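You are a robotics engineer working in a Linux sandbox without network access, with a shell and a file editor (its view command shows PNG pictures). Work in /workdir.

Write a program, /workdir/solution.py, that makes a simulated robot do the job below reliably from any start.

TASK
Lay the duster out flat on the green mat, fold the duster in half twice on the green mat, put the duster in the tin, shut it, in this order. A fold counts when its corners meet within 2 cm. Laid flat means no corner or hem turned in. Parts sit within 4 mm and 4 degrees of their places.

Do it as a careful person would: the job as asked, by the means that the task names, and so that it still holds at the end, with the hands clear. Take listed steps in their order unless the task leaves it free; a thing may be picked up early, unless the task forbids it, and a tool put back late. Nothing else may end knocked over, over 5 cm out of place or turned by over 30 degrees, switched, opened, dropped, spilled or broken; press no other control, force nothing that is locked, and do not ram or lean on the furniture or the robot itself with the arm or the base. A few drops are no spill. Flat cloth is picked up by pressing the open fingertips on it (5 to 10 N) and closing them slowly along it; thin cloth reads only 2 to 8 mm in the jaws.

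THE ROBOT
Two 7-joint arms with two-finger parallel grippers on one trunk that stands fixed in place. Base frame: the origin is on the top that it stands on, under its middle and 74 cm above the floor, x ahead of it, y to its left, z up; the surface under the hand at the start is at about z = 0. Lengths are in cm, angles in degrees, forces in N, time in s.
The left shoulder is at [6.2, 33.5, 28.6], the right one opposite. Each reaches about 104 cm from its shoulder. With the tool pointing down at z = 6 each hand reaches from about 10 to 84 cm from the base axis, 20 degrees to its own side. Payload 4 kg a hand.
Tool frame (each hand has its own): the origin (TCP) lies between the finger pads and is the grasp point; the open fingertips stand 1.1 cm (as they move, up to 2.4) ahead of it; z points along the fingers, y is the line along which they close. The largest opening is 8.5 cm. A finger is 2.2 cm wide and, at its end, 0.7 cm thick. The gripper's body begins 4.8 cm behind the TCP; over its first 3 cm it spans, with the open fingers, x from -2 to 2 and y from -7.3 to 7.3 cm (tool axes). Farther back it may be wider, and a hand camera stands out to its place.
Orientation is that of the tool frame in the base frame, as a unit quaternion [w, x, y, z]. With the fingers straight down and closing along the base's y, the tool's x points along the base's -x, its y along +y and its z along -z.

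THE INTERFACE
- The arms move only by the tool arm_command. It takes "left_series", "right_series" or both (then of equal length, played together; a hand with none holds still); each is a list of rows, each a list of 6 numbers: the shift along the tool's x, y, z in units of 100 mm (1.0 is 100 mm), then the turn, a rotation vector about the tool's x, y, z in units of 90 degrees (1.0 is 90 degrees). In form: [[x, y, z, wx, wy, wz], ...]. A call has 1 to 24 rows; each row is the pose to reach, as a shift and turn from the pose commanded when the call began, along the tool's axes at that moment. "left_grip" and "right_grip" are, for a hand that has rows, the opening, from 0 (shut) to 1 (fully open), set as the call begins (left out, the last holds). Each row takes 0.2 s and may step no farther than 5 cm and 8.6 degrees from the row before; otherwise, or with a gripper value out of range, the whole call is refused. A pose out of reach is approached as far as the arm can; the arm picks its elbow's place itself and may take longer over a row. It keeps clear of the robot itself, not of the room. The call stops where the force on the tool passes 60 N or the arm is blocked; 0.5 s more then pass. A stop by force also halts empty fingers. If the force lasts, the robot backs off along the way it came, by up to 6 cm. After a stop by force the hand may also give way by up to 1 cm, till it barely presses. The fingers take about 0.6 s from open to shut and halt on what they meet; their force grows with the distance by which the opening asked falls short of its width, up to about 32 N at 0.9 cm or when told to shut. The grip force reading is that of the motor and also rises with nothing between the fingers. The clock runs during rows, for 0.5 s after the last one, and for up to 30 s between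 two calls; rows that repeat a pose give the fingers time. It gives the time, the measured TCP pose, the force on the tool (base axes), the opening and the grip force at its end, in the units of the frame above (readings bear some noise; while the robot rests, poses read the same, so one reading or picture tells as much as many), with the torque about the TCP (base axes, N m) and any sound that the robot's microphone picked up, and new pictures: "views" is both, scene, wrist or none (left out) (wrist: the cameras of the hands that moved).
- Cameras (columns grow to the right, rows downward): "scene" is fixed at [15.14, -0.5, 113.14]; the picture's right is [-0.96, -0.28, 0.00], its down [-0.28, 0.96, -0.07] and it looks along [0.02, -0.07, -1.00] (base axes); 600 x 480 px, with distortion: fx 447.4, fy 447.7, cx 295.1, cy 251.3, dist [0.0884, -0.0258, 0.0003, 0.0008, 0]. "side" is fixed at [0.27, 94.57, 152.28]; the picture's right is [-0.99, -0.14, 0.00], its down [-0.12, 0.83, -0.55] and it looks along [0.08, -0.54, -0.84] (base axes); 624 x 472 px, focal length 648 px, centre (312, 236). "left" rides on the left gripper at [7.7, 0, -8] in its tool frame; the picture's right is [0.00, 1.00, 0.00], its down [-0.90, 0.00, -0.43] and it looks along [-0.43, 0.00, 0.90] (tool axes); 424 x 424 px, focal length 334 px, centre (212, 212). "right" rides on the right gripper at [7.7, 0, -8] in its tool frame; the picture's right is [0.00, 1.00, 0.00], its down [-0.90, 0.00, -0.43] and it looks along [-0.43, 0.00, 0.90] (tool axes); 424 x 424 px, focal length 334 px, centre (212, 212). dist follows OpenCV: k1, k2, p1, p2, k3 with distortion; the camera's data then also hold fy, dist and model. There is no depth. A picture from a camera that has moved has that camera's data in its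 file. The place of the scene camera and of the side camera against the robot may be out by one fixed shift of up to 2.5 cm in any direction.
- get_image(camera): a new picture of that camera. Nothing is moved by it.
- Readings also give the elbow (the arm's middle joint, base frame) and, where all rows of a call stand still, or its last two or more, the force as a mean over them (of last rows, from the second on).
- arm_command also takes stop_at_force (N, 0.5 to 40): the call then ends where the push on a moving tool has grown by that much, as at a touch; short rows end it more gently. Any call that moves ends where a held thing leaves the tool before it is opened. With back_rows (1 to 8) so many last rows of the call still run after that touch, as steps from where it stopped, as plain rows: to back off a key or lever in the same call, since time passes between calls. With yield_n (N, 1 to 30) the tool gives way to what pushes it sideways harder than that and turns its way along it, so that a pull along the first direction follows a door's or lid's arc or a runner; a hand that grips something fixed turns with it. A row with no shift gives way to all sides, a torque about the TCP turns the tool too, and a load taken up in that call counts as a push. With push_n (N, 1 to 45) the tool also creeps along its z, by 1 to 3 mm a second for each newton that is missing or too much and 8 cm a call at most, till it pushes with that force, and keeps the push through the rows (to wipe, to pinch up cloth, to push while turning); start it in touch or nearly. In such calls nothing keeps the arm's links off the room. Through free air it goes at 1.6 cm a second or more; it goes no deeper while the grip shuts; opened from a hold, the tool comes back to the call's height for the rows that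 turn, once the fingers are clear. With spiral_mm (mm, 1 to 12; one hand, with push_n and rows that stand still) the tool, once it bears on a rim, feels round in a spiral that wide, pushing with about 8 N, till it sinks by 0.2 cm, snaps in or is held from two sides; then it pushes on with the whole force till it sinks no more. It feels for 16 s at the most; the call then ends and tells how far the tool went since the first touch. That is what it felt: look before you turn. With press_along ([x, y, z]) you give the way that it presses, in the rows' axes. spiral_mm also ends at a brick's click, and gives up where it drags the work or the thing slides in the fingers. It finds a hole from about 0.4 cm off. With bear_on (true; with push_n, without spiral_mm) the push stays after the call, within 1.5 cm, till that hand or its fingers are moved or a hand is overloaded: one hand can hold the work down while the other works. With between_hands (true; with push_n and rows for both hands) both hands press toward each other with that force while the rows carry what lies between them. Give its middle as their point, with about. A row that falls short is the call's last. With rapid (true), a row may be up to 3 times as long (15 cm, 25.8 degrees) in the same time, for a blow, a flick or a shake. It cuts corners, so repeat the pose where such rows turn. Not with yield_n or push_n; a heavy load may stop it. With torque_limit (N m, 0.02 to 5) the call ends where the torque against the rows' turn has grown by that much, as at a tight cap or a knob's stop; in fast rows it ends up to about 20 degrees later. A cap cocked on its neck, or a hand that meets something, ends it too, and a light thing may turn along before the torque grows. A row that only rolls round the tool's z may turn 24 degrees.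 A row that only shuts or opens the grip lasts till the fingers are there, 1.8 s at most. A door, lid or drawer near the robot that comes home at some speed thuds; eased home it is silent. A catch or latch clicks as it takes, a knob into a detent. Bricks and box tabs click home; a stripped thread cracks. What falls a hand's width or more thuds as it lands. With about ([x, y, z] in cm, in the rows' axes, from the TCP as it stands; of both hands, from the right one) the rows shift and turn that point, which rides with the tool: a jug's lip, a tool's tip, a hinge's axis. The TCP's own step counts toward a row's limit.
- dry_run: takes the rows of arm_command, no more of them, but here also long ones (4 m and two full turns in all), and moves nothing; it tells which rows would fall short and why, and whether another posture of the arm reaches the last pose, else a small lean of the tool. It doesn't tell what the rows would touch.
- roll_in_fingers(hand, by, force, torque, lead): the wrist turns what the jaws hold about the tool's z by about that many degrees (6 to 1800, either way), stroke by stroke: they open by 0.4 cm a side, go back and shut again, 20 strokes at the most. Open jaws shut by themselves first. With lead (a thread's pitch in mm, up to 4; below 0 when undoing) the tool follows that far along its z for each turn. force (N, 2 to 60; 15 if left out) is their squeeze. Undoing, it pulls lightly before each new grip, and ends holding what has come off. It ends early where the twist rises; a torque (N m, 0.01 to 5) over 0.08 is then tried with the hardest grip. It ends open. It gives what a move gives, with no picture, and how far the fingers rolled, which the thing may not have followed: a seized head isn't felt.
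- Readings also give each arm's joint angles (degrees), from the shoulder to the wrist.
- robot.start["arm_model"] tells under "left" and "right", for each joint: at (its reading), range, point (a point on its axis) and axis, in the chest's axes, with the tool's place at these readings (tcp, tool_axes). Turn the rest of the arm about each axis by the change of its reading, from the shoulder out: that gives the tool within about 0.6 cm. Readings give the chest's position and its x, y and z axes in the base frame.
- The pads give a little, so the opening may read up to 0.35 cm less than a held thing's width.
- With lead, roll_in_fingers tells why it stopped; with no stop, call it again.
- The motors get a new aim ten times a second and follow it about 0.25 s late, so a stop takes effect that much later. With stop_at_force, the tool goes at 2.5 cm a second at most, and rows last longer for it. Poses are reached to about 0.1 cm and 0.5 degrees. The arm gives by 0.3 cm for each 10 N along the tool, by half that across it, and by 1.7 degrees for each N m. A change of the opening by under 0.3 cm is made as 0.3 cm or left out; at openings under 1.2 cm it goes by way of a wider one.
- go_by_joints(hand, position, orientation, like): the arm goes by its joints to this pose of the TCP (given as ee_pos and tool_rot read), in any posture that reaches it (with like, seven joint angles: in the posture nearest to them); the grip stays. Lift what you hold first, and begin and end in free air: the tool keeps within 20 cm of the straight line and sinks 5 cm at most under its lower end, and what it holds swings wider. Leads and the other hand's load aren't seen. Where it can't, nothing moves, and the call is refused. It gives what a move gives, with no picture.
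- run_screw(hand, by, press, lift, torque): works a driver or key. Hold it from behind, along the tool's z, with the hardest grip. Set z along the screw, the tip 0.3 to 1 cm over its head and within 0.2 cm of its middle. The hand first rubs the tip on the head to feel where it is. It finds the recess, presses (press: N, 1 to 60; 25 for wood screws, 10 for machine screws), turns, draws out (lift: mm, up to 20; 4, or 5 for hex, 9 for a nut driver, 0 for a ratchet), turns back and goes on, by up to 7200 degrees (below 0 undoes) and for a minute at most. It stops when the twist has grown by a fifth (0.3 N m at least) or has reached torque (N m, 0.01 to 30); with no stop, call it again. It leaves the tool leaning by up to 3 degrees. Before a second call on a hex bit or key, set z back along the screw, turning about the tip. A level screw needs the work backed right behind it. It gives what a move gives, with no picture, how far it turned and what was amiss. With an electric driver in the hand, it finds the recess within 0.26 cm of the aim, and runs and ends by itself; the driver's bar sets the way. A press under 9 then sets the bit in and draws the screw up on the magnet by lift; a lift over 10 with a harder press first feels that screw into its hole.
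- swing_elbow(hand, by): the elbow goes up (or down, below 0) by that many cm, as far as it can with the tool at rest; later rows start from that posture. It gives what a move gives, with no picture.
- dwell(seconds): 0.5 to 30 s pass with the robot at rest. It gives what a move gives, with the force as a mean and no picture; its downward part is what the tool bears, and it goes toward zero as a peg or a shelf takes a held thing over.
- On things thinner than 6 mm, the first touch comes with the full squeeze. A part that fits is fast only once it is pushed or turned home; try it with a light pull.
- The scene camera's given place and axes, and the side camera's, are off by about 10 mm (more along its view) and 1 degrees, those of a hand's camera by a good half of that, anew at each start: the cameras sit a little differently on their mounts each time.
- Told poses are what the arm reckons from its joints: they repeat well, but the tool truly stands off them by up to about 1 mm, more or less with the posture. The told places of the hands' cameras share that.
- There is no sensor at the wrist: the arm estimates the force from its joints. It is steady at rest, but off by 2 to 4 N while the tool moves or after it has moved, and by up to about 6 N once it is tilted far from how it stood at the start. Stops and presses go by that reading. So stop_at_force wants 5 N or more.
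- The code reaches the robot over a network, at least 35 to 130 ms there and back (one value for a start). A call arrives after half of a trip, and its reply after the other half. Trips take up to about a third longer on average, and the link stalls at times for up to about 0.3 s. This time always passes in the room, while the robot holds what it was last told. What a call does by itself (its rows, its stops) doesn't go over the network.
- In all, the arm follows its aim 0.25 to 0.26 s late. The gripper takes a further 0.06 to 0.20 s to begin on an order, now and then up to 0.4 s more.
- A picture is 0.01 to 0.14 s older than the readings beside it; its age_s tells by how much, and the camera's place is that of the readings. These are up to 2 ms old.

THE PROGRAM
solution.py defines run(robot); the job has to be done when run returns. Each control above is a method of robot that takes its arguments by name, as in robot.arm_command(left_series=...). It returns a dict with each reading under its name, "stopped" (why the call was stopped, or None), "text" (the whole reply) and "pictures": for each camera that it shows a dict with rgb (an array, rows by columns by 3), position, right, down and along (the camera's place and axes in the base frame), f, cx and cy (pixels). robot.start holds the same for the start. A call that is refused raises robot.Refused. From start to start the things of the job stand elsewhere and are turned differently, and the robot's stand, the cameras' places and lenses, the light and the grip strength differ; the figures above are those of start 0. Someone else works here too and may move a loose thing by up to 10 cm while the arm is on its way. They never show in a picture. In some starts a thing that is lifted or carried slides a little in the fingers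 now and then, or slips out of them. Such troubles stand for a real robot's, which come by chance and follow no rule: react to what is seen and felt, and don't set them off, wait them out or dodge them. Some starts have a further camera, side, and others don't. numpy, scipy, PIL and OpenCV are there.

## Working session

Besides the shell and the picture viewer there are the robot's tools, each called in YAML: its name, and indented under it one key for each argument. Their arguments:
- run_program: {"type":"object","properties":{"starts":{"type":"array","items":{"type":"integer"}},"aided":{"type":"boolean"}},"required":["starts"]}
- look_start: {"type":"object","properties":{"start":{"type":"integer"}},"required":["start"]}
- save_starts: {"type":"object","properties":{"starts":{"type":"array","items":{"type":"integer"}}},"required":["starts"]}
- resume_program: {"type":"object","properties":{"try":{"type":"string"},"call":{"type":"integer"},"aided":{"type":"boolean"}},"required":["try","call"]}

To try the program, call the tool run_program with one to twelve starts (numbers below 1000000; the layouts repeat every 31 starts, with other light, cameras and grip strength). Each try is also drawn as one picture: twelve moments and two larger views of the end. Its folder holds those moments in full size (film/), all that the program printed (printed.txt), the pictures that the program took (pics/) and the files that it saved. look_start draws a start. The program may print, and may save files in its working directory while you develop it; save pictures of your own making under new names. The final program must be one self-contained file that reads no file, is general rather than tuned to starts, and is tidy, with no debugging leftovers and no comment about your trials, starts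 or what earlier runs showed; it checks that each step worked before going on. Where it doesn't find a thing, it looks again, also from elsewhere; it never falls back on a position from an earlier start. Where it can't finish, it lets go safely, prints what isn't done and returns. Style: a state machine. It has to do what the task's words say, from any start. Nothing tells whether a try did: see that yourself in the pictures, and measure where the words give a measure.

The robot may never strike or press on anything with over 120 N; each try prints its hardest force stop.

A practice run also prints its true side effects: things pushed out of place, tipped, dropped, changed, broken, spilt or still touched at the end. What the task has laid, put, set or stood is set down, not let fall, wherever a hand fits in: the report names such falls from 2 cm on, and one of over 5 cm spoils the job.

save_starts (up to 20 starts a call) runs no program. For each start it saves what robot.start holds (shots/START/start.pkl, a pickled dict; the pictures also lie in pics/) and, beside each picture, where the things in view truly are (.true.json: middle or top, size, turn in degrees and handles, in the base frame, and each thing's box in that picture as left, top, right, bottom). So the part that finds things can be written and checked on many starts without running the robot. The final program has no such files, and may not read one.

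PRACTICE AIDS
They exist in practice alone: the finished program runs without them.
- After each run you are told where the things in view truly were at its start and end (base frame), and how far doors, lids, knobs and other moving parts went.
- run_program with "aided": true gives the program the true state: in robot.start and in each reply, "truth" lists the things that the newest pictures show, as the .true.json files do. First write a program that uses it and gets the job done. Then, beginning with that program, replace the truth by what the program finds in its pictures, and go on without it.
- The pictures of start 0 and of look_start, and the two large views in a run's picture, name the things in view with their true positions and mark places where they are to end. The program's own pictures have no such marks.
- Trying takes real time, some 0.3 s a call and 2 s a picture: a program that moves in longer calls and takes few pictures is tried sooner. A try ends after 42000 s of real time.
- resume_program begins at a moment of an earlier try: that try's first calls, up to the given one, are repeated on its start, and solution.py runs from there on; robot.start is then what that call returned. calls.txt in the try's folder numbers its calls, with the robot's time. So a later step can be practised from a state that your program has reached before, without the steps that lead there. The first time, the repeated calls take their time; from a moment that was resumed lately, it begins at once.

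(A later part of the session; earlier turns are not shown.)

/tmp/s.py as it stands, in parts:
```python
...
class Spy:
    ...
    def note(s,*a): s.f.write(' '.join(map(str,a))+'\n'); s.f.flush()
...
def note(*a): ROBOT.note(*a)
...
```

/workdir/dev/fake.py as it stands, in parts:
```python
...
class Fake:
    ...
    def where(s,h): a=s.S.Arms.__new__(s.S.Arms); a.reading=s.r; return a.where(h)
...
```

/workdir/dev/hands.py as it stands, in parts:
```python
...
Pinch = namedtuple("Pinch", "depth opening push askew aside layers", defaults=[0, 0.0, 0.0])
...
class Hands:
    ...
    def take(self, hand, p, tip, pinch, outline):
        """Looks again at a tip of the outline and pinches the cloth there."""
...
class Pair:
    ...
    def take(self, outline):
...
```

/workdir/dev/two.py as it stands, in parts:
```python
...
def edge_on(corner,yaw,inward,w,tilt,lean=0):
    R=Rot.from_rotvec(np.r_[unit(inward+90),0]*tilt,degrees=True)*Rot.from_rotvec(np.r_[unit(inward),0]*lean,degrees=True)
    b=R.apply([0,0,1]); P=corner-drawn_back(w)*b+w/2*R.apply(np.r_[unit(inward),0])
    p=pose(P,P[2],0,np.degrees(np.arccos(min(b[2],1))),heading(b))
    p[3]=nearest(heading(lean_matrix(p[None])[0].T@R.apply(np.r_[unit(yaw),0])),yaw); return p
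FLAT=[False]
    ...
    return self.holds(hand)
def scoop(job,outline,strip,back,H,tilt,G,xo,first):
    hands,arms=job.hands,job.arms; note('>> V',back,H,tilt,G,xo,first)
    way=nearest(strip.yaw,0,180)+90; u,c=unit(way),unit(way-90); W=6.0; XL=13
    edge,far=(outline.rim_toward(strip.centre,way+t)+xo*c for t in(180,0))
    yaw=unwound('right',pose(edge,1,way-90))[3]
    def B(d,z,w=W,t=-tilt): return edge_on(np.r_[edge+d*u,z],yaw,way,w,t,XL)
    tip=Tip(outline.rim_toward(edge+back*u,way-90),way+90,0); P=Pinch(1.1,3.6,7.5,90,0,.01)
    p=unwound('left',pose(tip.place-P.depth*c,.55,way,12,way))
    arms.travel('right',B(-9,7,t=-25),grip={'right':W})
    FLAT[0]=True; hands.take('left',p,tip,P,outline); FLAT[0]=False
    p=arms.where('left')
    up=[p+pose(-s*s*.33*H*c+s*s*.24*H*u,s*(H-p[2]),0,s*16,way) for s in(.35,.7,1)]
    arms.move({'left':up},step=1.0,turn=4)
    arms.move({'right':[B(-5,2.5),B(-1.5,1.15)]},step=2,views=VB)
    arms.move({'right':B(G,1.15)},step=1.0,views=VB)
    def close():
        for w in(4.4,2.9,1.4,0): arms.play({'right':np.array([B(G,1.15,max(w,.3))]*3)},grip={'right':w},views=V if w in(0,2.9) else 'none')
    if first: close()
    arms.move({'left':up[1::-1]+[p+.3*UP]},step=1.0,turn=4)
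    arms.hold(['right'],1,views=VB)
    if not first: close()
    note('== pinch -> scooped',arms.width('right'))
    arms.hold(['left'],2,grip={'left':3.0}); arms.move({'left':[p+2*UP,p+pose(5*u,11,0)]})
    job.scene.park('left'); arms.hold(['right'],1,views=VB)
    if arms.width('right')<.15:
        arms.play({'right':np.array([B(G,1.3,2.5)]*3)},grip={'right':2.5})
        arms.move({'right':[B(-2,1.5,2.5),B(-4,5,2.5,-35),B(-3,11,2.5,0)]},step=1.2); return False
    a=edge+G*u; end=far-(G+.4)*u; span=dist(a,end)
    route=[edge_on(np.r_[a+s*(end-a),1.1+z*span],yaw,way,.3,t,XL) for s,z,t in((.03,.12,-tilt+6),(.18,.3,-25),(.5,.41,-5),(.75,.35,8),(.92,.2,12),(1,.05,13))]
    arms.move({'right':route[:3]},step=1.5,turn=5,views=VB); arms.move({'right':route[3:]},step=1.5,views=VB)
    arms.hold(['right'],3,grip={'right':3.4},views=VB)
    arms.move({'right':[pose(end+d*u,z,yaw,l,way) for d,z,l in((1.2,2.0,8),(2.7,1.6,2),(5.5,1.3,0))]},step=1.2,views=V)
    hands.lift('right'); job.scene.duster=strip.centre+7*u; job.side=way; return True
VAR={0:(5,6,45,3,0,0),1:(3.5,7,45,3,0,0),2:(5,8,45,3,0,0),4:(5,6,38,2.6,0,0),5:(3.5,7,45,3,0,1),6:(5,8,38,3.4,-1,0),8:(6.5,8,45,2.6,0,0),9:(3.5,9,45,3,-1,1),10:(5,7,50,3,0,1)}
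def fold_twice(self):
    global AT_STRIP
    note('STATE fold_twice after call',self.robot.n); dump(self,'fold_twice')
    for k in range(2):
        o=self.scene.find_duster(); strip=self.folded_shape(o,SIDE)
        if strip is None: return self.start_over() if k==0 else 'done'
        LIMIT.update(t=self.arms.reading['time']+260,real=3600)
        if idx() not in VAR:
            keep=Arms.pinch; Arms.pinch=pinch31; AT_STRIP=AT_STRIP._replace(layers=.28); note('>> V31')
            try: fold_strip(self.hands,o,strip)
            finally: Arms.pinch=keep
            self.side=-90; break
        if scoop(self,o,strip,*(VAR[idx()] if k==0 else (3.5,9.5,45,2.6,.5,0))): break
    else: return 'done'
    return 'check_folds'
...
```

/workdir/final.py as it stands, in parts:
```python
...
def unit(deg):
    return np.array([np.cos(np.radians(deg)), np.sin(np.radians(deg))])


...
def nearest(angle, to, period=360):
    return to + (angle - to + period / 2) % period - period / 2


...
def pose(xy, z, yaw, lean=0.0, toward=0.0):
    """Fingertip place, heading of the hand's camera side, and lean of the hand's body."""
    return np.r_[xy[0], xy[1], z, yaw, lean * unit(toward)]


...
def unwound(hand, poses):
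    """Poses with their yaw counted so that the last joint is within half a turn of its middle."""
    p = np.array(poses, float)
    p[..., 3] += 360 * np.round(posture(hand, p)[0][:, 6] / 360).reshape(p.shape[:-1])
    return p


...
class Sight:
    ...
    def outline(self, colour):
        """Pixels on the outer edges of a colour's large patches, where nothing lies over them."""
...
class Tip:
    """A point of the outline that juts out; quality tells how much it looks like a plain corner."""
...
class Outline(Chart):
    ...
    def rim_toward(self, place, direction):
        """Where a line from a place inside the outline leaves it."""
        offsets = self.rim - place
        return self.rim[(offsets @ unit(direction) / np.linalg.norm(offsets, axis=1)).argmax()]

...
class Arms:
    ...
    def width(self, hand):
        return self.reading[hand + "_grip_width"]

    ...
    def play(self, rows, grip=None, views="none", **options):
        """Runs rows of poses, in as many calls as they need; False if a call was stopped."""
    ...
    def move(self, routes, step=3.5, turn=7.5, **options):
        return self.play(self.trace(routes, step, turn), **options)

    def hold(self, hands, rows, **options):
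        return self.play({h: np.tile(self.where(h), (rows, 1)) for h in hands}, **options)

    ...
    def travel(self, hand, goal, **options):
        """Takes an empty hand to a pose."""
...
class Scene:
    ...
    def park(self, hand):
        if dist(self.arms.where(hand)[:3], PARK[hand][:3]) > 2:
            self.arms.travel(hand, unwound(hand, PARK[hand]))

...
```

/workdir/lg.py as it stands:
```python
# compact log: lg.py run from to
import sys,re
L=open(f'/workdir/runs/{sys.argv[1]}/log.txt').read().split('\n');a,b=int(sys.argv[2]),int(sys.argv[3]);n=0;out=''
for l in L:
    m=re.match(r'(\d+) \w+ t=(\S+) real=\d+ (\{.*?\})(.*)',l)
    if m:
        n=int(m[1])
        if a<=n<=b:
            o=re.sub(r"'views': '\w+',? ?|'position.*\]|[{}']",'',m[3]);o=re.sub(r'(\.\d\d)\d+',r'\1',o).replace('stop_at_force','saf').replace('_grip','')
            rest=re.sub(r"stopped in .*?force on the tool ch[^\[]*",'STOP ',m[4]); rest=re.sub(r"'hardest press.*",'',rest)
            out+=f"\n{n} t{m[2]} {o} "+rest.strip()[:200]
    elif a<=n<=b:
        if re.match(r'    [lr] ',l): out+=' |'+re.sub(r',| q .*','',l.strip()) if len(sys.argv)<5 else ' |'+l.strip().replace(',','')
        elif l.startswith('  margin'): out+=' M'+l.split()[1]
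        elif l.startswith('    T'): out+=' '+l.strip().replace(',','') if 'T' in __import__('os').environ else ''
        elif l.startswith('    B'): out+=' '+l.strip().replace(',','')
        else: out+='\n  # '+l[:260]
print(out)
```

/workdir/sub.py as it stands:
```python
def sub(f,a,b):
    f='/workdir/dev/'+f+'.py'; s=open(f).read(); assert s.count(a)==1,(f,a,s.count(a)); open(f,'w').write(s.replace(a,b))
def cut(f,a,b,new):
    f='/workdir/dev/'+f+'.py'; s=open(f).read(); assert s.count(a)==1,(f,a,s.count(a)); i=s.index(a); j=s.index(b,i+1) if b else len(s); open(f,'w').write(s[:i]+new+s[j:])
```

```bash
cd /workdir && python3 - <<'E'
from sub import *
cut('two',"def scoop(","    if arms.width('right')<.15","""def scoop(job,outline,strip,back,H,tilt,G,xo,first):
    hands,arms=job.hands,job.arms; note('>> V',back,H,tilt,G,xo,first)
    way=nearest(strip.yaw,0,180)+90; u,c=unit(way),unit(way-90); W=5.5; XL=13
    edge,far=(outline.rim_toward(strip.centre,way+t)+xo*c for t in(180,0))
    yaw=unwound('right',pose(edge,1,way-90))[3]
    def B(d,z,w=W,t=-tilt): return edge_on(np.r_[edge+d*u,z],yaw,way,w,t,XL)
    tip=Tip(outline.rim_toward(edge+back*u,way-90),way+90,0); P=Pinch(1.1,3.6,7.5,90,0,.01)
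    p=unwound('left',np.r_[tip.place-P.depth*c,.6,way,12*u+6*c])
    arms.travel('right',B(-10,7,t=-25),grip={'right':W})
    FLAT[0]=True; hands.take('left',p,tip,P,outline); FLAT[0]=False
    p=arms.where('left')
    up=[p+np.r_[-s*s*.25*H*c+s*s*.24*H*u,s*(H-p[2]),0,l*(8*u+16*c)] for s,l in((.3,.5),(.65,1),(1,1))]
    arms.move({'left':up},step=1.0,turn=4)
    arms.move({'right':[B(-5,2.5),B(-1.5,1.15)]},step=2,views=VB)
    arms.move({'right':B(G,1.15)},step=1.0,views=VB)
    def close(*ws):
        for w in ws: arms.play({'right':np.array([B(G,1.15,max(w,.3))]*3)},grip={'right':w},views=V if w==ws[-1] else 'none')
    close(*((4,2.5,1.2,0) if first else (4,2.5)))
    low=up[0].copy(); low[4:]=up[1][4:]
    arms.move({'left':[up[1],low]},step=1.0,turn=4)
    arms.hold(['left'],2,grip={'left':2.4}); arms.move({'left':[low+np.r_[c+u,2,0,0,0],low+np.r_[3*c+5*u,10,0,0,0]]})
    arms.hold(['right'],1,views=VB)
    if not first: close(1.2,0)
    note('== pinch -> scooped',arms.width('right'))
    job.scene.park('left')
""")
sub('two',"VAR={0:(5,6,45,3,0,0),1:(3.5,7,45,3,0,0),2:(5,8,45,3,0,0),4:(5,6,38,2.6,0,0),5:(3.5,7,45,3,0,1),6:(5,8,38,3.4,-1,0),8:(6.5,8,45,2.6,0,0),9:(3.5,9,45,3,-1,1),10:(5,7,50,3,0,1)}",
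"VAR={0:(5,6,45,3,-.5,0),1:(3.5,7,45,3,-.5,0),2:(5,8,45,3,-.7,0),4:(5,6,38,2.6,-.3,0),5:(3.5,7,45,3,-.5,1),6:(5,8,38,3.4,-1,0),8:(6.5,8,45,2.6,-.3,0),9:(3.5,9,45,3,-1,1),10:(5,7,50,3,-.5,1)}")
sub('two',"(3.5,9.5,45,2.6,.5,0)","(3.5,10,45,2.6,-.7,0)")
E
sh mk.sh two; for n in 0 9; do V=1 python3 dev/fake.py $n 24 15 0 14 27.8 2>&1 | cut -c1-200 | tail -1; grep -A90 ">> V" runs/fake_start$n/log.txt | grep "margin\|scooped\|REF" | cut -c1-120; done; tail -5 runs/fake_start0/log.txt | cut -c1-200
```

```text
sim 97 cpu 5
  margin 2.8 at 10 of 11 {'right': [23.0, -6.0, 8.0, 3.0, 13.0, -25.0]}
  margin 3.7 at 9 of 18 {'left': [30.0, 1.0, 12.0, 90.0, 6.0, 12.0]}
  margin 4.7 at 0 of 9 {'left': [27.0, 8.0, 6.0, 90.0, 22.0, 20.0]}
  margin 0.9 at 3 of 6 {'right': [23.0, 2.0, 3.0, 5.0, 14.0, -44.0]}
  margin 0.9 at 4 of 5 {'right': [23.0, 6.0, 3.0, 5.0, 14.0, -44.0]}
== pinch -> scooped 1.2
  margin 2.9 at 0 of 12 {'right': [24.0, 15.0, 10.0, 1.0, 13.0, -5.0]}
  margin 5.0 at 10 of 11 {'right': [24.0, 26.0, 2.0, -1.0, 13.0, 13.0]}
  margin 4.8 at 7 of 8 {'right': [24.0, 31.0, 1.0, 0.0, 0.0, 0.0]}
sim 104 cpu 5
  margin 2.5 at 14 of 15 {'right': [23.0, -6.0, 8.0, 3.0, 13.0, -25.0]}
  margin 2.8 at 17 of 18 {'left': [30.0, -0.0, 12.0, 90.0, 6.0, 12.0]}
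  margin 5.0 at 0 of 11 {'left': [26.0, 7.0, 9.0, 90.0, 22.0, 20.0]}
  margin 0.6 at 3 of 6 {'right': [23.0, 2.0, 3.0, 5.0, 14.0, -44.0]}
  margin 0.3 at 4 of 5 {'right': [23.0, 6.0, 3.0, 5.0, 14.0, -44.0]}
  margin 0.9 at 0 of 3 {'right': [23.0, 6.0, 2.0, 5.0, 14.0, -44.0]}
  margin 1.3 at 6 of 8 {'left': [28.0, 5.0, 3.0, 90.0, 22.0, 20.0]}
== pinch -> scooped 1.2
  margin 2.6 at 0 of 12 {'right': [23.0, 15.0, 10.0, 1.0, 13.0, -5.0]}
  margin 5.2 at 10 of 11 {'right': [23.0, 26.0, 2.0, -1.0, 13.0, 13.0]}
  margin 4.2 at 7 of 8 {'right': [23.0, 31.0, 1.0, 0.0, 0.0, 0.0]}
  margin 4.8 at 7 of 8 {'right': [24.0, 31.0, 1.0, 0.0, 0.0, 0.0]}
64 arm_ t=95.4 real=5 {}  ['']
    r [23.51, 31.0, 3.6] F [0.0, 0.0, 0.0] w 3.4 0.0 q [75, 63, 0, 51, 0, 66, -75] e [16, 3, 48]
65 arm_ t=96.6 real=5 {}  ['']
    r [23.51, 31.0, 13.6] F [0.0, 0.0, 0.0] w 3.4 0.0 q [75, 58, 0, 44, 0, 78, -75] e [15, 1, 51]
```

run_program:
  starts: [0,1,2,3,4,5,7,21,14,9,19,11]
  aided: true

```text
start 0: the program ran to its end; ended at 441 s after 216 calls; force stops 0; side effects: none; picture: runs/035_start0/film.png
truly, at the start (base frame, cm): duster middle [10.2, -13.2, 2.0], its own corners [[6.0, -10.5, 0.1], [10.5, -23.5, 0.1], [14.7, -23.5, 0.1], [12.4, -1.9, 0.3]], 33% lying open; green mat top [15.0, 17.0, 0.2], turned -90.0 degrees; tin top [44.9, -7.2, 0.4], turned 54.0 degrees; tin middle [44.9, -7.2, 2.5], turned 54.0 degrees; tin lid middle [33.5, -42.2, 1.8], turned 7.0 degrees
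truly, at the end (base frame, cm): duster middle [44.8, -7.5, 1.2], its own corners [[42.5, 1.7, 1.2], [43.2, 1.2, 1.0], [46.5, 1.2, 0.8], [43.4, 1.2, 0.8]], 26% lying open; green mat top [15.0, 17.0, 0.2], turned -90.0 degrees; tin top [45.0, -7.3, 0.4], turned 53.0 degrees; tin middle [45.0, -7.3, 2.5], turned 53.0 degrees; tin lid middle [45.1, -7.3, 6.1], turned -37.0 degrees; red battery cover middle [17.5, 64.0, 2.4], turned -90.0 degrees; keypad phone leaflet middle [43.4, 64.0, 13.3], turned -90.0 degrees; new screen middle [24.0, 46.5, 1.3], turned -90.0 degrees; screen rest middle [23.5, 46.5, 0.6], turned -90.0 degrees; yellow scrap tray middle [8.0, 45.5, 1.3], turned -90.0 degrees

start 1: the program ran to its end; ended at 342 s after 161 calls; force stops 0; side effects: none; picture: runs/035_start1/film.png
truly, at the start (base frame, cm): duster middle [5.0, -14.7, 1.8], its own corners [[0.4, -10.9, 0.1], [0.7, -24.5, 0.1], [6.0, -25.1, 3.4], [10.7, -6.0, 0.1]], 35% lying open; green mat top [15.0, 17.0, 0.2], turned -90.0 degrees; tin top [43.7, -6.2, 0.5], turned 14.0 degrees; tin middle [43.8, -6.2, 2.6], turned 14.0 degrees; tin lid middle [40.9, -32.4, 1.8], turned -85.0 degrees
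truly, at the end (base frame, cm): duster middle [23.3, 15.6, 0.8], its own corners [[17.9, 1.9, 0.6], [18.0, 1.4, 1.5], [17.5, 28.7, 1.8], [17.9, 28.6, 1.2]], 46% lying open; green mat top [15.0, 17.0, 0.2], turned -90.0 degrees; tin top [53.9, -6.2, 0.4], turned 0.0 degrees; tin middle [53.9, -6.2, 2.5], turned 0.0 degrees; tin lid middle [40.9, -32.4, 1.8], turned -85.0 degrees; red battery cover middle [17.5, 64.0, 2.4], turned -90.0 degrees; inner frame middle [17.5, 64.0, 2.4], turned -90.0 degrees; keypad phone leaflet middle [43.4, 64.0, 13.3], turned -90.0 degrees; new screen middle [24.0, 46.5, 1.3], turned -90.0 degrees; screen rest middle [23.5, 46.5, 0.6], turned -90.0 degrees; yellow scrap tray middle [8.0, 45.5, 1.3], turned -90.0 degrees

start 2: the program ran to its end; ended at 436 s after 218 calls; force stops 0; side effects: none; picture: runs/035_start2/film.png
truly, at the start (base frame, cm): duster middle [5.7, -14.9, 1.7], its own corners [[2.1, -11.6, 0.1], [3.3, -24.8, 0.1], [6.3, -25.8, 1.2], [14.4, -6.0, 0.1]], 36% lying open; green mat top [15.0, 17.0, 0.2], turned -90.0 degrees; tin top [42.1, -11.9, 0.4], turned -159.0 degrees; tin middle [42.1, -11.9, 2.5], turned -159.0 degrees; tin lid middle [27.0, -42.7, 1.8], turned 136.0 degrees
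truly, at the end (base frame, cm): duster middle [45.6, -14.5, 1.3], its own corners [[38.8, -10.6, 1.2], [45.0, -15.7, 0.7], [35.3, -10.5, 1.7], [35.8, -10.1, 1.4]], 28% lying open; green mat top [15.0, 17.0, 0.2], turned -90.0 degrees; tin top [44.3, -13.3, 0.4], turned -158.0 degrees; tin middle [44.3, -13.3, 2.5], turned -158.0 degrees; tin lid middle [44.4, -13.3, 6.1], turned 112.0 degrees; red battery cover middle [17.5, 64.0, 2.4], turned -90.0 degrees; inner frame middle [17.5, 64.0, 2.4], turned -90.0 degrees; keypad phone leaflet middle [43.4, 64.0, 13.3], turned -90.0 degrees; new screen middle [24.0, 46.5, 1.3], turned -90.0 degrees; screen rest middle [23.5, 46.5, 0.6], turned -90.0 degrees; yellow scrap tray middle [8.0, 45.5, 1.3], turned -90.0 degrees

start 3: the program ran to its end; ended at 498 s after 242 calls; force stops 0; side effects: none; picture: runs/035_start3/film.png
truly, at the start (base frame, cm): duster middle [9.8, -16.3, 1.7], its own corners [[6.0, -12.4, 0.1], [7.4, -27.2, 0.3], [13.6, -26.5, 0.1], [16.1, -3.4, 0.2]], 40% lying open; green mat top [15.0, 17.0, 0.2], turned -90.0 degrees; tin top [40.0, -9.5, 0.4], turned 107.0 degrees; tin middle [40.0, -9.5, 2.5], turned 107.0 degrees; tin lid middle [31.8, -34.5, 1.8], turned 77.0 degrees
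truly, at the end (base frame, cm): duster middle [39.9, -8.4, 0.9], its own corners [[31.7, -3.4, 0.5], [31.2, -3.6, 0.9], [31.7, -5.6, 0.8], [32.5, -4.6, 1.6]], 27% lying open; green mat top [15.0, 17.0, 0.2], turned -90.0 degrees; tin top [40.2, -9.5, 0.4], turned 106.0 degrees; tin middle [40.2, -9.5, 2.5], turned 106.0 degrees; tin lid middle [40.2, -9.6, 6.1], turned 106.0 degrees; keypad phone leaflet middle [43.4, 64.0, 13.3], turned -90.0 degrees; new screen middle [24.0, 46.5, 1.3], turned -90.0 degrees; screen rest middle [23.5, 46.5, 0.6], turned -90.0 degrees; yellow scrap tray middle [8.0, 45.5, 1.3], turned -90.0 degrees
spread: the duster slipped out of the fingers

start 4: the program ran to its end; ended at 472 s after 246 calls; force stops 0; side effects: none; picture: runs/035_start4/film.png
truly, at the start (base frame, cm): duster middle [9.5, -15.5, 1.7], its own corners [[5.4, -13.0, 0.1], [11.1, -24.6, 0.6], [14.1, -25.8, 0.5], [13.3, -2.4, 0.1]], 39% lying open; green mat top [15.0, 17.0, 0.2], turned -90.0 degrees; tin top [41.3, -15.0, 0.4], turned -140.0 degrees; tin middle [41.3, -15.0, 2.5], turned -140.0 degrees; tin lid middle [27.8, -41.8, 1.8], turned -78.0 degrees
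truly, at the end (base frame, cm): duster middle [41.6, -15.8, 1.2], its own corners [[33.3, -17.4, 2.1], [35.3, -13.9, 2.8], [32.0, -14.8, 2.5], [34.8, -16.0, 1.2]], 27% lying open; green mat top [15.0, 17.0, 0.2], turned -90.0 degrees; tin top [41.4, -15.1, 0.4], turned -141.0 degrees; tin middle [41.4, -15.1, 2.5], turned -141.0 degrees; tin lid middle [41.5, -15.1, 6.1], turned -51.0 degrees; red battery cover middle [17.5, 64.0, 2.4], turned -90.0 degrees; inner frame middle [17.5, 64.0, 2.4], turned -90.0 degrees; keypad phone leaflet middle [43.4, 64.0, 13.3], turned -90.0 degrees; new screen middle [24.0, 46.5, 1.3], turned -90.0 degrees; screen rest middle [23.5, 46.5, 0.6], turned -90.0 degrees; yellow scrap tray middle [8.0, 45.5, 1.3], turned -90.0 degrees
spread: the duster slipped out of the fingers

start 5: the program ran to its end; ended at 450 s after 219 calls; force stops 0; side effects: none; picture: runs/035_start5/film.png
truly, at the start (base frame, cm): duster middle [7.7, -16.3, 1.8], its own corners [[2.5, -15.2, 0.1], [7.8, -26.5, 0.1], [8.5, -26.4, 0.5], [12.1, -3.9, 0.1]], 30% lying open; green mat top [15.0, 17.0, 0.2], turned -90.0 degrees; tin top [45.0, -8.5, 0.4], turned -13.0 degrees; tin middle [45.0, -8.5, 2.5], turned -13.0 degrees; tin lid middle [37.2, -36.5, 1.8], turned -63.0 degrees
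truly, at the end (base frame, cm): duster middle [45.1, -8.0, 0.9], its own corners [[40.1, -0.7, 1.0], [40.8, 0.2, 1.3], [40.0, -0.7, 0.6], [39.9, -0.8, 0.5]], 26% lying open; green mat top [15.0, 17.0, 0.2], turned -90.0 degrees; tin top [45.1, -8.7, 0.4], turned -14.0 degrees; tin middle [45.1, -8.7, 2.5], turned -14.0 degrees; tin lid middle [45.2, -8.6, 6.1], turned -104.0 degrees; red battery cover middle [17.5, 64.0, 2.4], turned -90.0 degrees; inner frame middle [17.5, 64.0, 2.4], turned -90.0 degrees; keypad phone leaflet middle [43.4, 64.0, 13.3], turned -90.0 degrees; new screen middle [24.0, 46.5, 1.3], turned -90.0 degrees; screen rest middle [23.5, 46.5, 0.6], turned -90.0 degrees; yellow scrap tray middle [8.0, 45.5, 1.3], turned -90.0 degrees

start 7: the program ran to its end; ended at 346 s after 163 calls; force stops 0; side effects: none; picture: runs/035_start7/film.png
truly, at the start (base frame, cm): duster middle [9.1, -15.8, 1.7], its own corners [[3.7, -15.0, 0.1], [9.0, -26.4, 0.1], [13.0, -25.5, 0.3], [14.0, -2.2, 0.5]], 38% lying open; green mat top [15.0, 17.0, 0.2], turned -90.0 degrees; tin top [48.3, -1.7, 0.4], turned 23.0 degrees; tin middle [48.3, -1.7, 2.5], turned 23.0 degrees; tin lid middle [38.9, -34.9, 1.8], turned 36.0 degrees
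truly, at the end (base frame, cm): duster middle [23.6, 15.1, 0.8], its own corners [[19.8, 2.1, 1.2], [20.8, 1.9, 0.7], [17.7, 28.2, 1.0], [17.8, 28.8, 0.6]], 44% lying open; green mat top [15.0, 17.0, 0.2], turned -90.0 degrees; tin top [54.4, -1.8, 0.4], turned 0.0 degrees; tin middle [54.4, -1.8, 2.5], turned 0.0 degrees; tin lid middle [38.9, -34.9, 1.8], turned 36.0 degrees; red battery cover middle [17.5, 64.0, 2.4], turned -90.0 degrees; inner frame middle [17.5, 64.0, 2.4], turned -90.0 degrees; keypad phone leaflet middle [43.4, 64.0, 13.3], turned -90.0 degrees; new screen middle [24.0, 46.5, 1.3], turned -90.0 degrees; screen rest middle [23.5, 46.5, 0.6], turned -90.0 degrees; yellow scrap tray middle [8.0, 45.5, 1.3], turned -90.0 degrees

start 21: the program ran to its end; ended at 444 s after 212 calls; force stops 0; side effects: none; picture: runs/035_start21/film.png
truly, at the start (base frame, cm): duster middle [9.9, -14.8, 1.7], its own corners [[5.4, -10.1, 0.1], [6.1, -22.1, 1.2], [11.0, -24.4, 3.0], [14.9, -2.1, 0.1]], 35% lying open; green mat top [15.0, 17.0, 0.2], turned -90.0 degrees; tin top [45.0, -9.9, 0.4], turned 134.0 degrees; tin middle [45.0, -9.9, 2.5], turned 134.0 degrees; tin lid middle [42.0, -38.3, 1.8], turned 36.0 degrees
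truly, at the end (base frame, cm): duster middle [45.3, -10.5, 0.8], its own corners [[45.4, -19.8, 0.5], [45.5, -19.7, 0.7], [45.7, -19.7, 0.8], [44.4, -19.1, 1.0]], 27% lying open; green mat top [15.0, 17.0, 0.2], turned -90.0 degrees; tin top [45.1, -9.8, 0.4], turned 134.0 degrees; tin middle [45.1, -9.8, 2.5], turned 134.0 degrees; tin lid middle [45.2, -9.9, 6.1], turned 44.0 degrees; red battery cover middle [17.5, 64.0, 2.4], turned -90.0 degrees; keypad phone leaflet middle [43.4, 64.0, 13.3], turned -90.0 degrees; new screen middle [24.0, 46.5, 1.3], turned -90.0 degrees; screen rest middle [23.5, 46.5, 0.6], turned -90.0 degrees; yellow scrap tray middle [8.0, 45.5, 1.3], turned -90.0 degrees

start 14: the program ran to its end; ended at 460 s after 237 calls; force stops 0; side effects: none; picture: runs/035_start14/film.png
truly, at the start (base frame, cm): duster middle [11.2, -17.8, 1.9], its own corners [[6.4, -14.6, 0.1], [10.1, -27.7, 0.6], [17.0, -27.5, 0.2], [15.0, -5.8, 0.2]], 35% lying open; green mat top [15.0, 17.0, 0.2], turned -90.0 degrees; tin top [42.4, -2.8, 0.5], turned -135.0 degrees; tin middle [42.5, -2.8, 2.6], turned -135.0 degrees; tin lid middle [23.4, -43.1, 1.8], turned 97.0 degrees
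truly, at the end (base frame, cm): duster middle [39.2, -1.0, 2.6], its own corners [[26.5, -2.4, 0.8], [33.9, 5.9, 0.4], [44.7, 6.5, 0.9], [40.6, 5.4, 0.8]], 34% lying open; green mat top [15.0, 17.0, 0.2], turned -90.0 degrees; tin top [42.5, -2.8, 0.5], turned -135.0 degrees; tin middle [42.5, -2.8, 2.6], turned -135.0 degrees; tin lid middle [23.4, -43.1, 1.8], turned 97.0 degrees; red battery cover middle [17.5, 64.0, 2.4], turned -90.0 degrees; inner frame middle [17.5, 64.0, 2.4], turned -90.0 degrees; keypad phone leaflet middle [43.4, 64.0, 13.3], turned -90.0 degrees; new screen middle [24.0, 46.5, 1.3], turned -90.0 degrees; screen rest middle [23.5, 46.5, 0.6], turned -90.0 degrees; yellow scrap tray middle [8.0, 45.5, 1.3], turned -90.0 degrees
ENOUGH

start 9: the program ran to its end; ended at 529 s after 272 calls; force stops 0; side effects: none; picture: runs/035_start9/film.png
truly, at the start (base frame, cm): duster middle [10.0, -14.5, 1.8], its own corners [[5.1, -11.8, 0.1], [12.5, -23.7, 0.1], [12.6, -24.7, 0.1], [13.1, -2.9, 0.3]], 33% lying open; green mat top [15.0, 17.0, 0.2], turned -90.0 degrees; tin top [43.8, -10.2, 0.4], turned -142.0 degrees; tin middle [43.8, -10.2, 2.5], turned -142.0 degrees; tin lid middle [36.9, -37.2, 1.8], turned -91.0 degrees
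truly, at the end (base frame, cm): duster middle [40.3, -8.0, 2.5], its own corners [[45.7, -1.2, 0.6], [40.6, -3.8, 2.5], [33.0, -1.0, 1.6], [31.4, -1.9, 1.5]], 28% lying open; green mat top [15.0, 17.0, 0.2], turned -90.0 degrees; tin top [43.9, -10.1, 0.4], turned -142.0 degrees; tin middle [43.9, -10.1, 2.5], turned -142.0 degrees; tin lid middle [36.9, -37.2, 1.8], turned -91.0 degrees; keypad phone leaflet middle [43.4, 64.0, 13.3], turned -90.0 degrees; new screen middle [24.0, 46.5, 1.3], turned -90.0 degrees; screen rest middle [23.5, 46.5, 0.6], turned -90.0 degrees; yellow scrap tray middle [8.0, 45.5, 1.3], turned -90.0 degrees
ENOUGH

start 19: the program ran to its end; ended at 351 s after 161 calls; force stops 0; side effects: none; picture: runs/035_start19/film.png
truly, at the start (base frame, cm): duster middle [11.2, -17.8, 1.9], its own corners [[6.4, -14.6, 0.1], [10.1, -27.7, 0.6], [17.0, -27.5, 0.2], [15.0, -5.8, 0.2]], 35% lying open; green mat top [15.0, 17.0, 0.2], turned -90.0 degrees; tin top [32.1, -17.3, 0.4], turned -89.0 degrees; tin middle [32.1, -17.3, 2.5], turned -89.0 degrees; tin lid middle [29.7, -44.0, 1.8], turned 13.0 degrees
truly, at the end (base frame, cm): duster middle [23.3, 15.4, 0.8], its own corners [[18.8, 1.5, 0.3], [18.8, 1.6, 1.6], [17.1, 28.7, 1.6], [17.3, 28.7, 0.3]], 45% lying open; green mat top [15.0, 17.0, 0.2], turned -90.0 degrees; tin top [40.0, -21.1, 0.4], turned -90.0 degrees; tin middle [40.0, -21.1, 2.5], turned -90.0 degrees; tin lid middle [29.7, -44.0, 1.8], turned 13.0 degrees; keypad phone leaflet middle [43.4, 64.0, 13.3], turned -90.0 degrees; new screen middle [24.0, 46.5, 1.3], turned -90.0 degrees; screen rest middle [23.5, 46.5, 0.6], turned -90.0 degrees; yellow scrap tray middle [8.0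, 45.5, 1.3], turned -90.0 degrees

start 11: the program ran to its end; ended at 441 s after 222 calls; force stops 0; side effects: none; picture: runs/035_start11/film.png
truly, at the start (base frame, cm): duster middle [7.4, -16.6, 1.5], its own corners [[6.2, -13.6, 0.1], [5.0, -26.4, 2.2], [8.5, -26.6, 0.1], [14.1, -4.7, 0.1]], 35% lying open; green mat top [15.0, 17.0, 0.2], turned -90.0 degrees; tin top [41.4, -9.1, 0.4], turned -145.0 degrees; tin middle [41.4, -9.1, 2.5], turned -145.0 degrees; tin lid middle [32.9, -38.6, 1.8], turned -163.0 degrees
truly, at the end (base frame, cm): duster middle [22.7, 11.5, 0.3], its own corners [[12.0, -4.6, 0.1], [6.5, 22.3, 0.3], [33.4, 27.8, 0.7], [35.6, 3.2, 0.1]], 99% lying open; green mat top [15.0, 17.0, 0.2], turned -90.0 degrees; tin top [49.5, -19.2, 0.4], turned -145.0 degrees; tin middle [49.5, -19.2, 2.5], turned -145.0 degrees; tin lid middle [32.9, -38.6, 1.8], turned -163.0 degrees; new screen middle [24.0, 46.5, 1.3], turned -90.0 degrees; screen rest middle [23.5, 46.5, 0.6], turned -90.0 degrees; yellow scrap tray middle [8.0, 45.5, 1.3], turned -90.0 degrees; keypad phone leaflet middle [43.4, 64.0, 13.3], turned -90.0 degrees
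ENOUGH
```

```bash
cd /workdir && python3 t18.py 035 | cut -c1-140 | grep -v "tilt"
```

```text
runs/035_start0
  flat@99 0.98 z[0.9, 1.0, 0.8, 0.7]
  f1@126 [0.9 1. ]
  V 5 6 45 3 -0.5 0
     pinch  True w0.16
     pinch  scooped 0.36 w0.36
  check_folds@162 max2.5 xy2.5 z[1.5, 1.6, 1.7, 1.3] top2.9
  S0
     pinch  True w0.4
  check_tin@202 max4.1 xy4.1 z[1.2, 1.0, 0.8, 0.8] top3.7
runs/035_start1
  flat@99 0.98 z[0.3, 1.3, 0.6, 0.3]
  f1@126 [0.8 1. ]
  V 3.5 7 45 3 -0.5 0
     pinch  True w0.12
     pinch  scooped 0.0 w0.0
runs/035_start2
  flat@100 0.98 z[0.3, 0.3, 0.9, 0.5]
  f1@127 [0.4 1.7]
  V 5 8 45 3 -0.7 0
     pinch  True w0.2
     pinch  scooped 0.17 w0.17
  check_folds@163 max10.8 xy10.7 z[1.0, 0.5, 1.8, 1.4] top3.7
  S2
     pinch  True w0.59
  check_tin@203 max11.1 xy11.0 z[1.2, 0.7, 1.7, 1.4] top3.8
runs/035_start3
  PRINT spread: the duster slipped out of the fingers
  flat@132 0.98 z[0.3, 0.8, 1.4, 0.3]
  f1@160 [0.6 1.6]
  V31
     pinch  True w0.52
  check_folds@182 max2.0 xy2.0 z[0.3, 0.8, 0.9, 2.0] top2.1
  S0
     pinch  True w0.68
  check_tin@225 max2.2 xy2.2 z[0.5, 0.9, 0.8, 1.6] top2.2
runs/035_start4
  PRINT spread: the duster slipped out of the fingers
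  flat@119 0.97 z[0.3, 1.1, 0.9, 0.3]
  f1@146 [0.7 0.7]
  V 5 6 38 2.6 -0.3 0
     pinch  True w0.19
     pinch  scooped 0.29 w0.29
  check_folds@182 max4.4 xy4.1 z[0.7, 2.0, 0.6, 0.3] top3.3
  S1
     pinch  True w0.55
  check_tin@221 max4.1 xy4.0 z[2.1, 2.8, 2.5, 1.2] top3.5
  check_tin@231 max4.1 xy4.0 z[2.1, 2.8, 2.5, 1.2] top3.5
runs/035_start5
  flat@102 0.99 z[0.4, 0.8, 1.1, 0.3]
  f1@129 [0.8 0.8]
  V 3.5 7 45 3 -0.5 1
     pinch  True w0.19
     pinch  scooped 0.32 w0.32
  check_folds@165 max1.8 xy1.6 z[1.4, 1.3, 0.5, 0.3] top2.8
  S2
     pinch  True w0.8
  check_tin@204 max1.5 xy1.3 z[1.0, 1.3, 0.6, 0.5] top2.5
runs/035_start7
  flat@101 0.98 z[0.3, 0.9, 0.8, 0.3]
  f1@128 [0.2 0.5]
  V 5 8 38 3.4 -1 0
     pinch  True w0.2
     pinch  scooped 0.0 w0.0
runs/035_start9
  flat@122 0.97 z[0.3, 0.7, 0.7, 0.3]
  f1@149 [0.8 0.8]
  V 3.5 9 45 3 -1 1
     pinch  False w0.0
     pinch  True w0.16
     pinch  scooped 0.27 w0.27
  check_folds@199 max1.3 xy1.1 z[1.1, 0.7, 0.5, 0.3] top1.8
  S3
     pinch  True w0.24
     pinch  True w0.24
     pinch  True w0.19
  check_tin@270 max14.3 xy14.3 z[0.6, 2.5, 1.6, 1.5] top6.6
runs/035_start11
  
runs/035_start14
  flat@100 0.98 z[1.0, 0.3, 0.9, 0.3]
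  f1@127 [0.2 0.7]
  V 6.5 8 45 2.6 -0.3 0
     pinch  True w0.21
     pinch  scooped 0.17 w0.17
  check_folds@163 max20.1 xy20.1 z[0.3, 1.7, 0.9, 0.3] top3.6
  S3
     pinch  True w0.24
     pinch  True w0.24
     pinch  True w0.24
  check_tin@235 max20.3 xy20.3 z[0.8, 0.4, 0.9, 0.8] top6.9
runs/035_start19
  flat@99 0.98 z[0.7, 0.8, 1.0, 0.8]
  f1@126 [0.8 1.3]
  V 5 7 50 3 -0.5 1
     pinch  True w0.2
     pinch  scooped 0.0 w0.0
runs/035_start21
  flat@107 0.99 z[0.7, 0.3, 1.1, 0.3]
  f1@134 [0.2 0.7]
  V31
     pinch  True w0.4
  check_folds@156 max11.9 xy11.9 z[0.3, 0.5, 1.6, 0.8] top2.3
  S1
     pinch  True w0.86
  check_tin@198 max1.4 xy1.4 z[0.5, 0.7, 0.8, 1.0] top2.0
```

```bash
cd /workdir && T=1 python3 lg.py 035_start1 130 161 | sed 's/ B tin.*//' | cut -c1-190 | grep -v "^ *margin"; cat v.py z.py
```

```text
130 t284.9   |r [24.43 9.9 37.93] F [0.3 -1.1 1.2] w 8.52 0.0 T [[17.2 2.0 0.9] [17.4 1.2 1.5] [17.4 28.7 1.9] [17.8 28.6 1.2]] top 2.0 open 0.51
  # == find_duster [.] -> Outline(a0.496 open1.00 [Tip([31.0, 1.2] 139 q0.84) Tip([30.9, 29.1] -139 q0.85) Tip([17.2, 28.8] -37 q0.57) Tip([17.3, 0.7] 51 q0.95)])
  # == misfit [R([23.75, 15.1] 0.6 [14.1, 27.8] t0.0)] -> [0.61 0.45]
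  # >> V 3.5 7 45 3 -0.5 0 M2.8
131 t288.6 right: 0.64  |r [24.02 -7.22 9.73] F [-1.1 -1.1 1.4] w 5.53 0.1
  # >> take [. left [29.8, 4.6, 0.6, 90.6, 5.9, 12.1] Tip([30.9, 4.6] 181 q0.00) [1.10 3.60 7.50 90 0 0.01]] M2.5
132 t293.6 left: 0.42  |l [30.04 0.19 13.62] F [0.6 -0.5 -0.4] w 3.6 0.1
133 t295.1   |l [30.05 0.11 13.6] F [0.1 -0.3 0.2] w 3.6 0.1 T [[17.2 2.0 0.9] [17.4 1.2 1.5] [17.4 28.7 1.9] [17.8 28.6 1.2]] top 2.0 open 0.51
  # == hover [. left [29.8, 4.6, 0.6, 90.6, 5.9, 12.1] 3.60] -> Outline(a0.085 open0.48 [Tip([30.7, 1.3] 139 q0.95)])
  # == differs [] -> False
134 t296.9 left: 0.42  |l [29.96 5.06 3.84] F [1.7 0.2 2.1] w 3.6 0.0
135 t298.3 saf: 5 STOP |l [29.99 5.09 2.87] F [0.4 -0.7 1.0] w 3.6 0.1
136 t299.2 push_n: 9.6  |l [30.1 5.11 2.82] F [0.0 -0.5 6.8] M [0.31 -0.14 0.12] w 3.64 0.1
137 t300.4 left: np.float64(0.33), push_n: 9.6  |l [30.11 5.13 2.87] F [5.5 1.6 8.4] M [0.24 -0.18 0.15] w 2.92 3.1
138 t301.5 left: np.float64(0.25), push_n: 9.6  |l [29.8 5.06 2.88] F [8.3 3.4 10.7] M [0.11 -0.02 -0.02] w 2.19 3.4
139 t302.7 left: np.float64(0.16), push_n: 9.6  |l [29.3 5.09 2.87] F [6.4 0.2 10.6] M [0.54 -0.07 0.06] w 1.24 2.3
140 t304.4 left: 0.05, push_n: 6.1  |l [28.69 4.98 2.92] F [-1.4 0.0 9.5] M [0.05 -0.11 0.02] w 0.36 28.4
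141 t305.8 left: 0.0, push_n: 5.1  |l [28.66 5.05 2.97] F [-0.3 -1.7 8.4] M [-0.18 0.17 0.06] w 0.27 36.7
142 t306.5   |l [28.48 4.99 3.01] F [-2.4 -4.6 8.3] w 0.15 44.5
143 t307.2   |l [28.55 5.29 3.28] F [0.2 -1.5 -1.1] w 0.12 44.7
  # == pinch [. left [29.8, 4.6, 0.6, 90.6, 5.9, 12.1] 3.60 7.50 180.63] -> True M4.9
144 t309.6   |l [27.4 7.21 9.05] F [0.5 -1.0 -2.0] w 0.12 44.6 M1.0
145 t311.7   |r [23.77 0.17 4.35] F [-1.3 -1.3 1.3] w 5.53 0.1 T [[17.8 1.9 0.6] [18.3 1.4 1.6] [17.5 28.7 1.8] [17.9 28.6 1.2]] top 7.3 open 0.43
146 t313.3   |r [23.77 4.67 4.51] F [-0.4 -2.1 1.4] w 5.53 0.1 T [[17.9 1.8 0.5] [18.5 1.5 1.7] [17.5 28.7 1.8] [17.9 28.6 1.2]] top 7.3 open 0.43
147 t314.5 right: 0.47  |r [23.81 3.88 4.0] F [-1.2 -1.5 2.0] w 4.05 0.1
148 t315.6 right: 0.29  |r [23.87 3.4 3.59] F [-1.8 -1.0 2.2] w 2.52 0.0 T [[17.9 1.8 0.5] [18.4 1.5 1.7] [17.5 28.7 1.8] [17.9 28.6 1.2]] top 7.3 open 0.43
149 t317.4   |l [28.91 5.67 4.85] F [0.4 -0.4 0.7] w 0.12 45.1 M0.8
150 t318.6 left: 0.28  |l [28.92 5.7 4.84] F [0.9 -1.2 0.6] w 2.45 0.0
151 t319.9   |l [32.03 10.73 14.84] F [-1.0 -2.4 -2.3] w 2.45 0.1
152 t320.7   |r [23.87 3.4 3.59] F [-1.9 -0.8 2.3] w 2.52 0.1 T [[17.9 1.9 0.6] [18.1 1.4 1.6] [17.5 28.7 1.8] [17.9 28.6 1.2]] top 3.6 open 0.46
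153 t321.9 right: 0.14  |r [23.84 2.83 3.19] F [-2.3 -0.1 2.6] w 1.24 0.0
154 t323.1 right: 0.0  |r [23.91 2.55 2.8] F [0.0 -1.0 2.4] w 0.0 33.2 T [[17.9 1.9 0.6] [18.0 1.4 1.6] [17.5 28.7 1.8] [17.9 28.6 1.2]] top 3.6 open 0.46
  # == pinch -> scooped 0.0
155 t324.2   |l [32.0 10.78 18.09] F [0.3 -0.2 -1.9] w 2.45 0.1
156 t331.3 hand: left,   |l [19.99 61.99 28.27] F [3.5 -1.9 -2.1] w 2.45 0.1
157 t332.1   |l [19.99 61.98 28.25] F [2.7 -1.7 -2.5] w 2.45 0.1
158 t333.2 right: 0.29  |r [23.84 3.31 3.79] F [-0.8 -0.7 1.1] w 2.48 0.1 M1.4
159 t337.2   |r [23.92 -0.73 13.24] F [1.0 -1.9 -0.1] w 2.48 0.1 M8.9
160 t340.2 right: 1.0  |r [18.64 14.91 37.77] F [0.2 -0.8 0.8] w 8.52 0.1
161 t341.7   |r [18.64 14.91 37.77] F [0.2 -0.9 0.8] w 8.52 0.0 T [[17.9 1.9 0.6] [18.0 1.4 1.5] [17.5 28.7 1.8] [17.9 28.6 1.2]] top 3.6 open 0.46
  # == find_duster [.] -> Outline(a0.452 open1.00 [Tip([28.7, 5.0] 120 q0.03) Tip([29.7, 6.0] 155 q0.01) Tip([30.9, 28.9] -138 q0.98) Tip([17.2, 28.9] -41 q0.55) Tip([17.8, 1.0] 60 q0.98)])
  # == misfit [R([23.42, 15.33] 177.7 [14.1, 27.8] t0.0)] -> [3.34 0.52]
  # 
# v.py cols H run:n:cam ...   (cam: l r s d)
import sys;from ld import *
cols,H=int(sys.argv[1]),int(sys.argv[2]);ims=[];C=dict(l='left',r='right',s='scene',d='side')
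run=None
for a in sys.argv[3:]:
    if '_' in a: run=a;continue
    n=int(a.rstrip('lrsdw'))
    for c in a.lstrip('0123456789'):
        P=ld(run,n)['pictures'];im=P[C.get(c) or [k for k in P if k in('left','right')][0]]['rgb'][:,:,::-1]
        im=cv2.resize(im,(int(im.shape[1]*H/im.shape[0]),H),interpolation=cv2.INTER_AREA if H<im.shape[0] else cv2.INTER_CUBIC)
        cv2.putText(im,f'{run[:3]}.{run[9:]} {n}{c}',(3,14),0,.5,(0,0,255),1);ims.append(im)
rows=[np.hstack(ims[i:i+cols]) for i in range(0,len(ims),cols)]
W=max(r.shape[1] for r in rows)
cv2.imwrite('/workdir/m.png',np.vstack([np.pad(r,((0,0),(0,W-r.shape[1]),(0,0))) for r in rows]))
# z.py cols run n n ... : zoom on the jaws
import sys;from ld import *
cols=int(sys.argv[1]);ims=[]
for a in sys.argv[2:]:
    if '_' in a: run=a;continue
    d=ld(run,int(a));P=d['pictures'];c=[k for k in P if k in('left','right')][0]
    im=cv2.resize(P[c]['rgb'][170:424,105:320,::-1],None,fx=1.85,fy=1.85,interpolation=cv2.INTER_CUBIC)
    im=np.uint8(255*(im/255.)**.7)
    cv2.putText(im,f"{run[:3]}.{run[9:]} {a} w{d[c+'_grip_width']}",(3,14),0,.5,(0,0,255),1);ims.append(im)
while len(ims)%cols: ims.append(0*ims[0])
cv2.imwrite('/workdir/m.png',np.vstack([np.hstack(ims[i:i+cols]) for i in range(0,len(ims),cols)]))
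```

```bash
cd /workdir && python3 v.py 5 340 035_start1 145r 146r 148r 152r 154r 035_start7 147r 148r 150r 154r 156r 035_start5 148r 149r 153r 157r 161r
```

```text
(no output)
```

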